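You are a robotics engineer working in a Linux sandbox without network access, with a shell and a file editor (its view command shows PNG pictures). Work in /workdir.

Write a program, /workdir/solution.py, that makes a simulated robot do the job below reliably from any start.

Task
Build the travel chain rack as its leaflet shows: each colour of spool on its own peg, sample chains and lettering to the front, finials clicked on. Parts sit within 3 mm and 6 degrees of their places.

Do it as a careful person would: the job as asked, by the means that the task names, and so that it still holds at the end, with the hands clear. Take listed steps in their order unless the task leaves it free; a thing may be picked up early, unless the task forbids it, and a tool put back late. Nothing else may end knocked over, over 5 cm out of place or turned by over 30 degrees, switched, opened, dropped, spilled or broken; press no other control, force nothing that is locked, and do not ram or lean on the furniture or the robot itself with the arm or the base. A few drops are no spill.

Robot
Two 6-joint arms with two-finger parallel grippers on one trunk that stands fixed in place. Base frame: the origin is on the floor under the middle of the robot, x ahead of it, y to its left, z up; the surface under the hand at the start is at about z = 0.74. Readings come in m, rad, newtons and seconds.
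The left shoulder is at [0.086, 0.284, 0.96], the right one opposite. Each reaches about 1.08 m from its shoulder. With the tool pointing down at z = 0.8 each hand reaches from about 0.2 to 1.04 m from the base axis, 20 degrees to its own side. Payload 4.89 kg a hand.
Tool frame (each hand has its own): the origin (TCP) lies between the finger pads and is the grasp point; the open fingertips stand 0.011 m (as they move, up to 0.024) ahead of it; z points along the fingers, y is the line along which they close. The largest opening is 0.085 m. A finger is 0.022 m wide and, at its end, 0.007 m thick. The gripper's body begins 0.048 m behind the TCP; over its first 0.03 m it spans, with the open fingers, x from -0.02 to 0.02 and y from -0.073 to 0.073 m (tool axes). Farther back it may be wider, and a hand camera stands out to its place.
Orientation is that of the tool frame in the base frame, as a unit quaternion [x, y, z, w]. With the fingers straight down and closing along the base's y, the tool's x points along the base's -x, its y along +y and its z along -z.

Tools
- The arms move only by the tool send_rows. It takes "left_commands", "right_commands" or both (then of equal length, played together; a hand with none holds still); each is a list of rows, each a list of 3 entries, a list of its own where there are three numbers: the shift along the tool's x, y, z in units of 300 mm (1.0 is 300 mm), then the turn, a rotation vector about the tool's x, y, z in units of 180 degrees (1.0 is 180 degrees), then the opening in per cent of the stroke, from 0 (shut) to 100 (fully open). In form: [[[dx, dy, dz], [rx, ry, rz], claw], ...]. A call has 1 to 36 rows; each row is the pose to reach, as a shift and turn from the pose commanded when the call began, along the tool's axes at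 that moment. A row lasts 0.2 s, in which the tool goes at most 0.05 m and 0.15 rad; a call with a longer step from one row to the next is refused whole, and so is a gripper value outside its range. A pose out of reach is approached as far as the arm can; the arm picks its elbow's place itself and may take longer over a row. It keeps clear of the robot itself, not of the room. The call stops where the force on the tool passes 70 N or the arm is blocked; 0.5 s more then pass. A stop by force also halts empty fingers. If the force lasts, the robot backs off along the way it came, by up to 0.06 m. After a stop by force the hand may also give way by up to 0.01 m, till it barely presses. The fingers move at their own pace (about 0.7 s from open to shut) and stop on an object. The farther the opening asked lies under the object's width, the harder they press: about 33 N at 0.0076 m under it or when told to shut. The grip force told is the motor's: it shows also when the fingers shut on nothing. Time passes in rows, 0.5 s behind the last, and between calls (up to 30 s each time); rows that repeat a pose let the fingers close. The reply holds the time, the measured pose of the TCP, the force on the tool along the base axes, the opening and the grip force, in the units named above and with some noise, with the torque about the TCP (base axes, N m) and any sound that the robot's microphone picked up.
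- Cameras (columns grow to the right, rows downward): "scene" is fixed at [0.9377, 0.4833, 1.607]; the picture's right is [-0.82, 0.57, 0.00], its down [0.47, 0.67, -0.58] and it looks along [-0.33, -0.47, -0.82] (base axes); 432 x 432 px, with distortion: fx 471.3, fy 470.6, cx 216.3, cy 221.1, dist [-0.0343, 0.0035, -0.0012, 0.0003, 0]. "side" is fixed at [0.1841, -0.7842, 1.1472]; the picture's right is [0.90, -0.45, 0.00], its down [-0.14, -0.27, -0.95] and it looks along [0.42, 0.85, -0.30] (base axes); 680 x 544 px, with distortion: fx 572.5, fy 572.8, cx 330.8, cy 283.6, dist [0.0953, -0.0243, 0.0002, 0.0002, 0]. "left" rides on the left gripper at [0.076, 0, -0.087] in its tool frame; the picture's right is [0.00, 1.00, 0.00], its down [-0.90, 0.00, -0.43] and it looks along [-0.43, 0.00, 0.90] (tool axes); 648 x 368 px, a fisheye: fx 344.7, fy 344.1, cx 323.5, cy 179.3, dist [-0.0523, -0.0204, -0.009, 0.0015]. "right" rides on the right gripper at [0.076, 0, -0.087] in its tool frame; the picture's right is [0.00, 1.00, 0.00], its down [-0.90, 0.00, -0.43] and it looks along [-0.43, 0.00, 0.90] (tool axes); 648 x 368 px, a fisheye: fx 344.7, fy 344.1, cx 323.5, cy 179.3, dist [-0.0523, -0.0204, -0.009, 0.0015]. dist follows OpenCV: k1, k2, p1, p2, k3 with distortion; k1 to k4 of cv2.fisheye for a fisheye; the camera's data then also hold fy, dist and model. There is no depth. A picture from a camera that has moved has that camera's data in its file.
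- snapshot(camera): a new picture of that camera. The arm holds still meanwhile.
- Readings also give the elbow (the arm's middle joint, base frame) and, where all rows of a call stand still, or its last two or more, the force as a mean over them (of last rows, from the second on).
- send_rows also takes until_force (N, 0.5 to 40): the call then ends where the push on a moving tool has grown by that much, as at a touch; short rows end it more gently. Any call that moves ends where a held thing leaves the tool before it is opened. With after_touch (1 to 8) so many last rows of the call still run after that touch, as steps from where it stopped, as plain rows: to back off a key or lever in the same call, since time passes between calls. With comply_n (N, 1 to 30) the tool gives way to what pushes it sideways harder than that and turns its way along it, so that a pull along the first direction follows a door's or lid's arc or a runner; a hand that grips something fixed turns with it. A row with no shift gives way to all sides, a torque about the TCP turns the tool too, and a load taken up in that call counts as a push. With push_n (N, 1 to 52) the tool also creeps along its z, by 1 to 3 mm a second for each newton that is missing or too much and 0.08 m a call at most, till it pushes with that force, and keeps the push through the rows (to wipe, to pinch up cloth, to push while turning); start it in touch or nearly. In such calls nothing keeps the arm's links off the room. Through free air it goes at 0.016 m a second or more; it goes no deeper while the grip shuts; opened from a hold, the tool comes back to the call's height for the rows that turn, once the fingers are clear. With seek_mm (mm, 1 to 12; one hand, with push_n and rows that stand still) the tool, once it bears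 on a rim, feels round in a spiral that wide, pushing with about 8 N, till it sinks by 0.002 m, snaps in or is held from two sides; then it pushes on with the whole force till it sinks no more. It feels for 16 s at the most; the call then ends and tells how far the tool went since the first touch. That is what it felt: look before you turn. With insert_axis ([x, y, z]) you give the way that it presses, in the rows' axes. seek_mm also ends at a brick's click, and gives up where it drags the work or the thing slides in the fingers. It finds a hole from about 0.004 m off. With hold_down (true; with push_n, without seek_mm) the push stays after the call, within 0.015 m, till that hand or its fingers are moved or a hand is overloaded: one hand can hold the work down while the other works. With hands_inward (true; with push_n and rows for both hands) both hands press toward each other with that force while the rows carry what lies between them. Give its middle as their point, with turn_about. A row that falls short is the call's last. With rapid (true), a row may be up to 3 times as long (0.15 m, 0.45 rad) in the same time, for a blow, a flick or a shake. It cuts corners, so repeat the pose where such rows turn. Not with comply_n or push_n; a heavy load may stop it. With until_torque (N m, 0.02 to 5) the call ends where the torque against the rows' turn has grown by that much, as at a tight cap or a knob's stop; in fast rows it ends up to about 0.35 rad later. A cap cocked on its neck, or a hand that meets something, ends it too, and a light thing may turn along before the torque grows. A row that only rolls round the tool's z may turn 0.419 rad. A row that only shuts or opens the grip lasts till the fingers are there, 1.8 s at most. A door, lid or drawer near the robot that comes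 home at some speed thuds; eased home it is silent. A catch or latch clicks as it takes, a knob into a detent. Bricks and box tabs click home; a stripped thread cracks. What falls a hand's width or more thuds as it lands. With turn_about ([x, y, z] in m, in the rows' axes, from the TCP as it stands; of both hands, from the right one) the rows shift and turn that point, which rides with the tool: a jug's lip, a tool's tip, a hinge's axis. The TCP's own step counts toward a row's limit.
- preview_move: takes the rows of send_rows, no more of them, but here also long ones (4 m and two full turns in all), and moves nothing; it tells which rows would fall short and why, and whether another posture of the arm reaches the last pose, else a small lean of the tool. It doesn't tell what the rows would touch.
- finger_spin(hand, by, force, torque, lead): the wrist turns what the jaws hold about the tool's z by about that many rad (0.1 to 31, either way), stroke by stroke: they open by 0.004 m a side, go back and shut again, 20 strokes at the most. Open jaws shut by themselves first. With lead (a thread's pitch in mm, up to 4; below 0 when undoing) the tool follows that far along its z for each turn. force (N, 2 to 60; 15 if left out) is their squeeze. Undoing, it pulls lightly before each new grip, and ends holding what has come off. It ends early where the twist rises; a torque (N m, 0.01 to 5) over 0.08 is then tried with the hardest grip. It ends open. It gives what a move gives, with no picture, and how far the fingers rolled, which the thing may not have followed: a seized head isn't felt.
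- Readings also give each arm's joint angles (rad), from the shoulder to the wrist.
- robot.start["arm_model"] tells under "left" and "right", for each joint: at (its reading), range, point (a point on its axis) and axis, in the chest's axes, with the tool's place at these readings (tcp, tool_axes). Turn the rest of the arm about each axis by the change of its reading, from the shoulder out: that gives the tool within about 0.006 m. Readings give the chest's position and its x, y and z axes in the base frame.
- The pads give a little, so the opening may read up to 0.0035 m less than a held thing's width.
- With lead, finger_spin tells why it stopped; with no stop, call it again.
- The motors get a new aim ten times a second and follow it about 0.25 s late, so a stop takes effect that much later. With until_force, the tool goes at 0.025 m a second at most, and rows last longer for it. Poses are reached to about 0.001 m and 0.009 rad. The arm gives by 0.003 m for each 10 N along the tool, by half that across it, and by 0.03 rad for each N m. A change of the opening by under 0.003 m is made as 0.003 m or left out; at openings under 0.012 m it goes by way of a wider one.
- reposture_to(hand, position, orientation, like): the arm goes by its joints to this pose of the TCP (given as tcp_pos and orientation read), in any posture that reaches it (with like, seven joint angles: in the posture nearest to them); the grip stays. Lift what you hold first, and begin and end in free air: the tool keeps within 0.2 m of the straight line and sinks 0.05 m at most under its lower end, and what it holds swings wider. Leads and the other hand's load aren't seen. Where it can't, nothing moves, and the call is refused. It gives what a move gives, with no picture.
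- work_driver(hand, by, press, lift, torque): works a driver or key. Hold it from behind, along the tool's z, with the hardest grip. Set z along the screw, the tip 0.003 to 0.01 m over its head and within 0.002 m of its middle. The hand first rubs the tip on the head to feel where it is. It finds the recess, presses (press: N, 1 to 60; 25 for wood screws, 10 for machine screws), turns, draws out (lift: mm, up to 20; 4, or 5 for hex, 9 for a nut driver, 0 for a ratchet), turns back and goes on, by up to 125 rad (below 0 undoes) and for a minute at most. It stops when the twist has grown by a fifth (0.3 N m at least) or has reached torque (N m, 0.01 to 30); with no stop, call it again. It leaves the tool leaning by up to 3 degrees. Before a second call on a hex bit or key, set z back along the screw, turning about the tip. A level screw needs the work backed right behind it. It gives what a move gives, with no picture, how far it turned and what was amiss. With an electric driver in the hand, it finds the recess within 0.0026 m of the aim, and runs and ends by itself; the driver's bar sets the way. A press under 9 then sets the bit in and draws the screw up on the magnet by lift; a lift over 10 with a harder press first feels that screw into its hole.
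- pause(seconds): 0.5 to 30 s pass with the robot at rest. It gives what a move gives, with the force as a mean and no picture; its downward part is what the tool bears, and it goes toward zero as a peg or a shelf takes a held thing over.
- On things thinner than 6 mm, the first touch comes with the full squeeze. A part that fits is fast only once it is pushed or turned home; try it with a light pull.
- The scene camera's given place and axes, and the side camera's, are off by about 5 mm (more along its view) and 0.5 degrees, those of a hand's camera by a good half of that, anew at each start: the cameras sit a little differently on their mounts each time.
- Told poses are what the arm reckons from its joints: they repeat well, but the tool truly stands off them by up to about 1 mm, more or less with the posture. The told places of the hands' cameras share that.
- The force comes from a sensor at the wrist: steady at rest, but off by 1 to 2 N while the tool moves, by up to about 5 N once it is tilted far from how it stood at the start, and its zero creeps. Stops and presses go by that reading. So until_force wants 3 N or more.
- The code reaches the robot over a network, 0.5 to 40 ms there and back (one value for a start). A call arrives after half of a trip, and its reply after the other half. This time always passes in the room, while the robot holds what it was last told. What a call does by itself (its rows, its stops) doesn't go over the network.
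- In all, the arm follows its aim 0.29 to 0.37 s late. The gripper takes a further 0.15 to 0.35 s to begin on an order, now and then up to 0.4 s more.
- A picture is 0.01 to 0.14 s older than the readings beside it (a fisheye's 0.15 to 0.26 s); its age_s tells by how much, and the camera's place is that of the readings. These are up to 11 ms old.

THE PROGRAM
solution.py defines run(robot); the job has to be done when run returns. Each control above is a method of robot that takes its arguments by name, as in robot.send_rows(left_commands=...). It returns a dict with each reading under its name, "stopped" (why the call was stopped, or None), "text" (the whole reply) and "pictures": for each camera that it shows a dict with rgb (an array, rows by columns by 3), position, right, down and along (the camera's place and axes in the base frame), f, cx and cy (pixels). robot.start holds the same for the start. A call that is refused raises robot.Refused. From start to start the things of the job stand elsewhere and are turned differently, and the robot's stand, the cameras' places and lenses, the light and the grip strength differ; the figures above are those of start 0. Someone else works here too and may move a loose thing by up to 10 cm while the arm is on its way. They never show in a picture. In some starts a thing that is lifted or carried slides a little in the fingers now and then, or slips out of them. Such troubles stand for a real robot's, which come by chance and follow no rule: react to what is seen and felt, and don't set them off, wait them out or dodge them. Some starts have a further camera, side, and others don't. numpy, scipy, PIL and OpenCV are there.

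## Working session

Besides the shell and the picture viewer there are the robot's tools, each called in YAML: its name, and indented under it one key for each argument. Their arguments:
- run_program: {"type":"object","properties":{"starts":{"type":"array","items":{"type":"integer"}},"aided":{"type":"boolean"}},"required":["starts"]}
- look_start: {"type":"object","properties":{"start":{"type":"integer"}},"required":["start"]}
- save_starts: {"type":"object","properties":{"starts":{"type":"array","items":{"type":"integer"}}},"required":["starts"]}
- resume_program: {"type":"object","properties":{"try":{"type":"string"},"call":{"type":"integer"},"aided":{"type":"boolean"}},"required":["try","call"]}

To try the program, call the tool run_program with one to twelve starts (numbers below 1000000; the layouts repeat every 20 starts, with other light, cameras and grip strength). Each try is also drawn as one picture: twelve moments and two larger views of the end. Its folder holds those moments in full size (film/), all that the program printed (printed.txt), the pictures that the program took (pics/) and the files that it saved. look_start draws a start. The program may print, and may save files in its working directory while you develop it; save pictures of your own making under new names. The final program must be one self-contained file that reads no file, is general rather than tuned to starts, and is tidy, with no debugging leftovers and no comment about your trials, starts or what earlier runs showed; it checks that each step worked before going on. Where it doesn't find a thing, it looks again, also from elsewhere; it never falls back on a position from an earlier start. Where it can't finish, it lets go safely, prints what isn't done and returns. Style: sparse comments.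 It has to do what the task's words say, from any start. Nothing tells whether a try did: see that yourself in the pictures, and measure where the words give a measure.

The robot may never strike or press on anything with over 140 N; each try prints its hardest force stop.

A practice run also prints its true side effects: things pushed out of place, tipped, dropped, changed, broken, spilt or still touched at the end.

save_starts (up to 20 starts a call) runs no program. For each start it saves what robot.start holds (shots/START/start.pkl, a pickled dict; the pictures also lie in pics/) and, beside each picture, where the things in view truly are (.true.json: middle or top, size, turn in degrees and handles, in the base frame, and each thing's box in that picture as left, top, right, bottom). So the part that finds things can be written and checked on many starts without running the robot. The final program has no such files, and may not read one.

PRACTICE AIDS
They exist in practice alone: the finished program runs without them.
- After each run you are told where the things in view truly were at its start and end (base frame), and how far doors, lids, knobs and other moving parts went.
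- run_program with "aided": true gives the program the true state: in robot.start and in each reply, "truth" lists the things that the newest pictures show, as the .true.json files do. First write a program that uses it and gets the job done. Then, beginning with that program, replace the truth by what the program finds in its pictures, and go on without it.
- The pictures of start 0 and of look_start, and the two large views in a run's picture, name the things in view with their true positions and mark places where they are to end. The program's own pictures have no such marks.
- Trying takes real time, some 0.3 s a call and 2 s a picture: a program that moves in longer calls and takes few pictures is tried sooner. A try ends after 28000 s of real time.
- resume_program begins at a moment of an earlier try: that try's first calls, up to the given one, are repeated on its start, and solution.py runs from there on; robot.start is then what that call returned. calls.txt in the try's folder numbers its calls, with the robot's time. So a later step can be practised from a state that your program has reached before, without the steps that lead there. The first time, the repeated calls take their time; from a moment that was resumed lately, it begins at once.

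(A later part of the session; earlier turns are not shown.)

View /workdir/v/a.png

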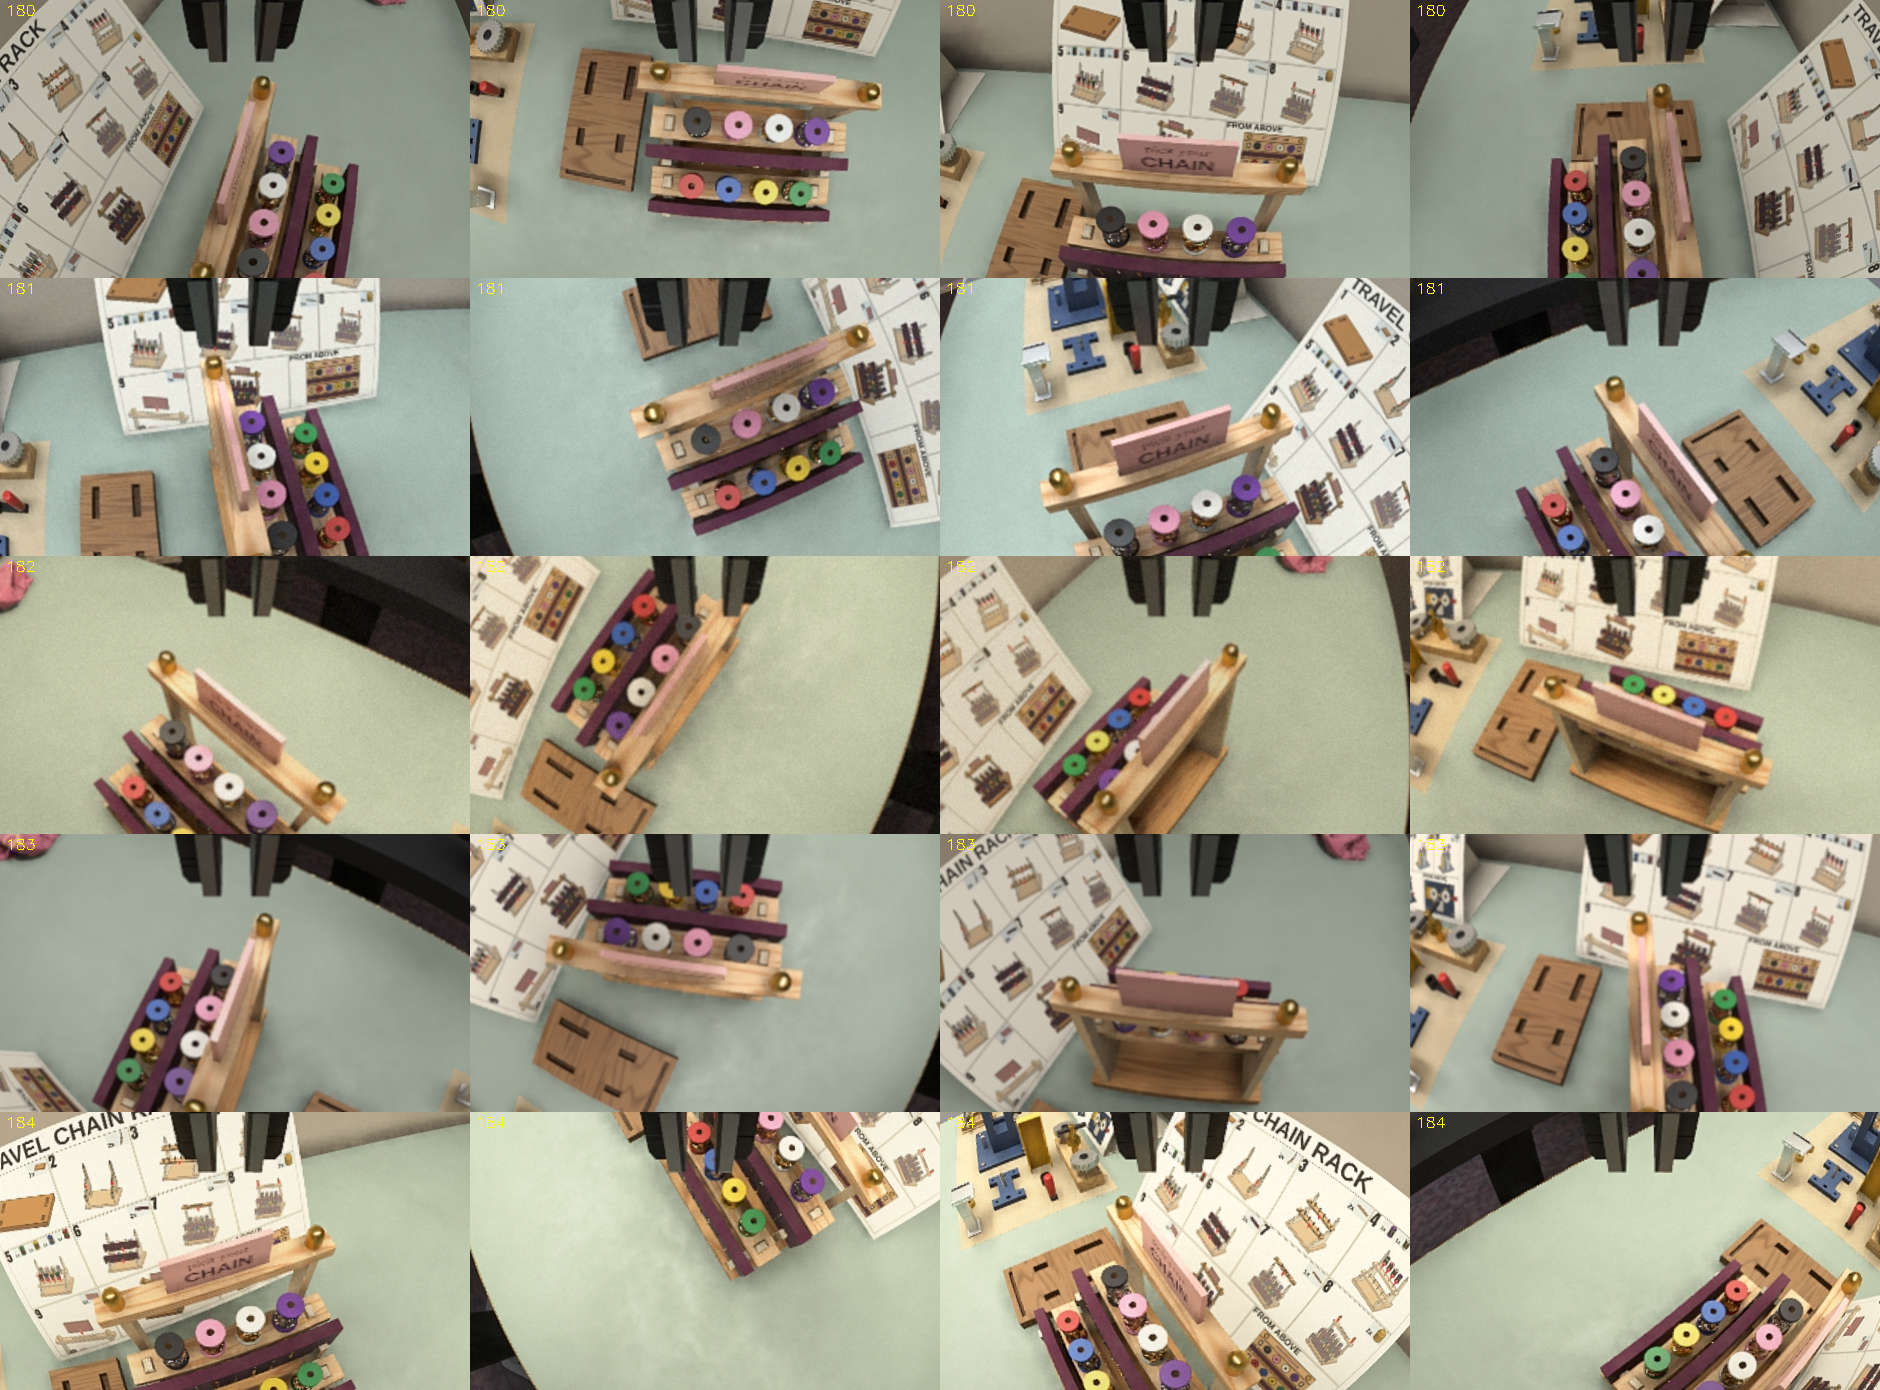

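View /workdir/v/b.png

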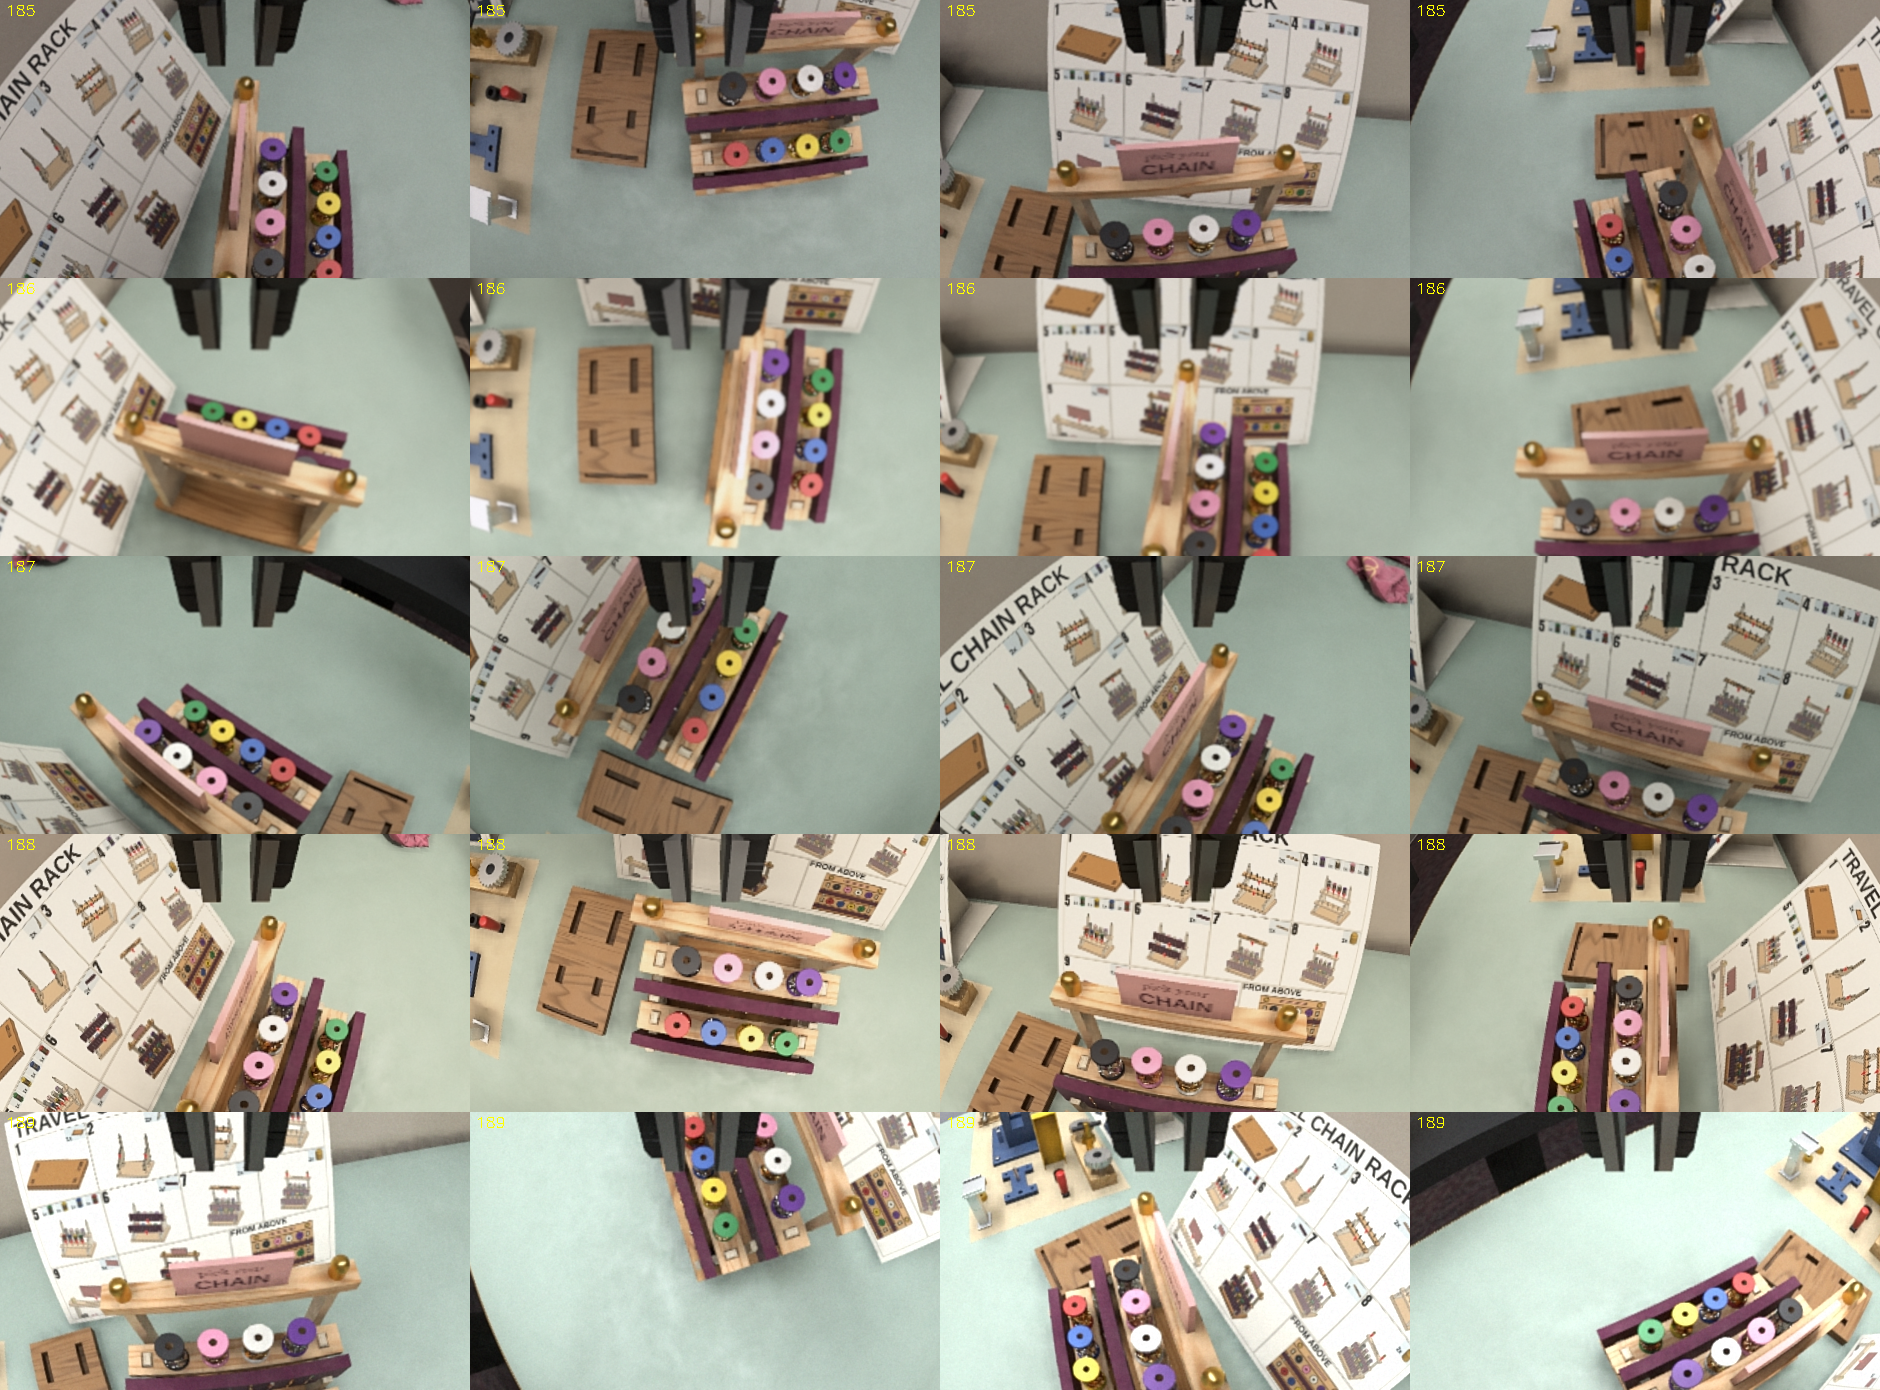

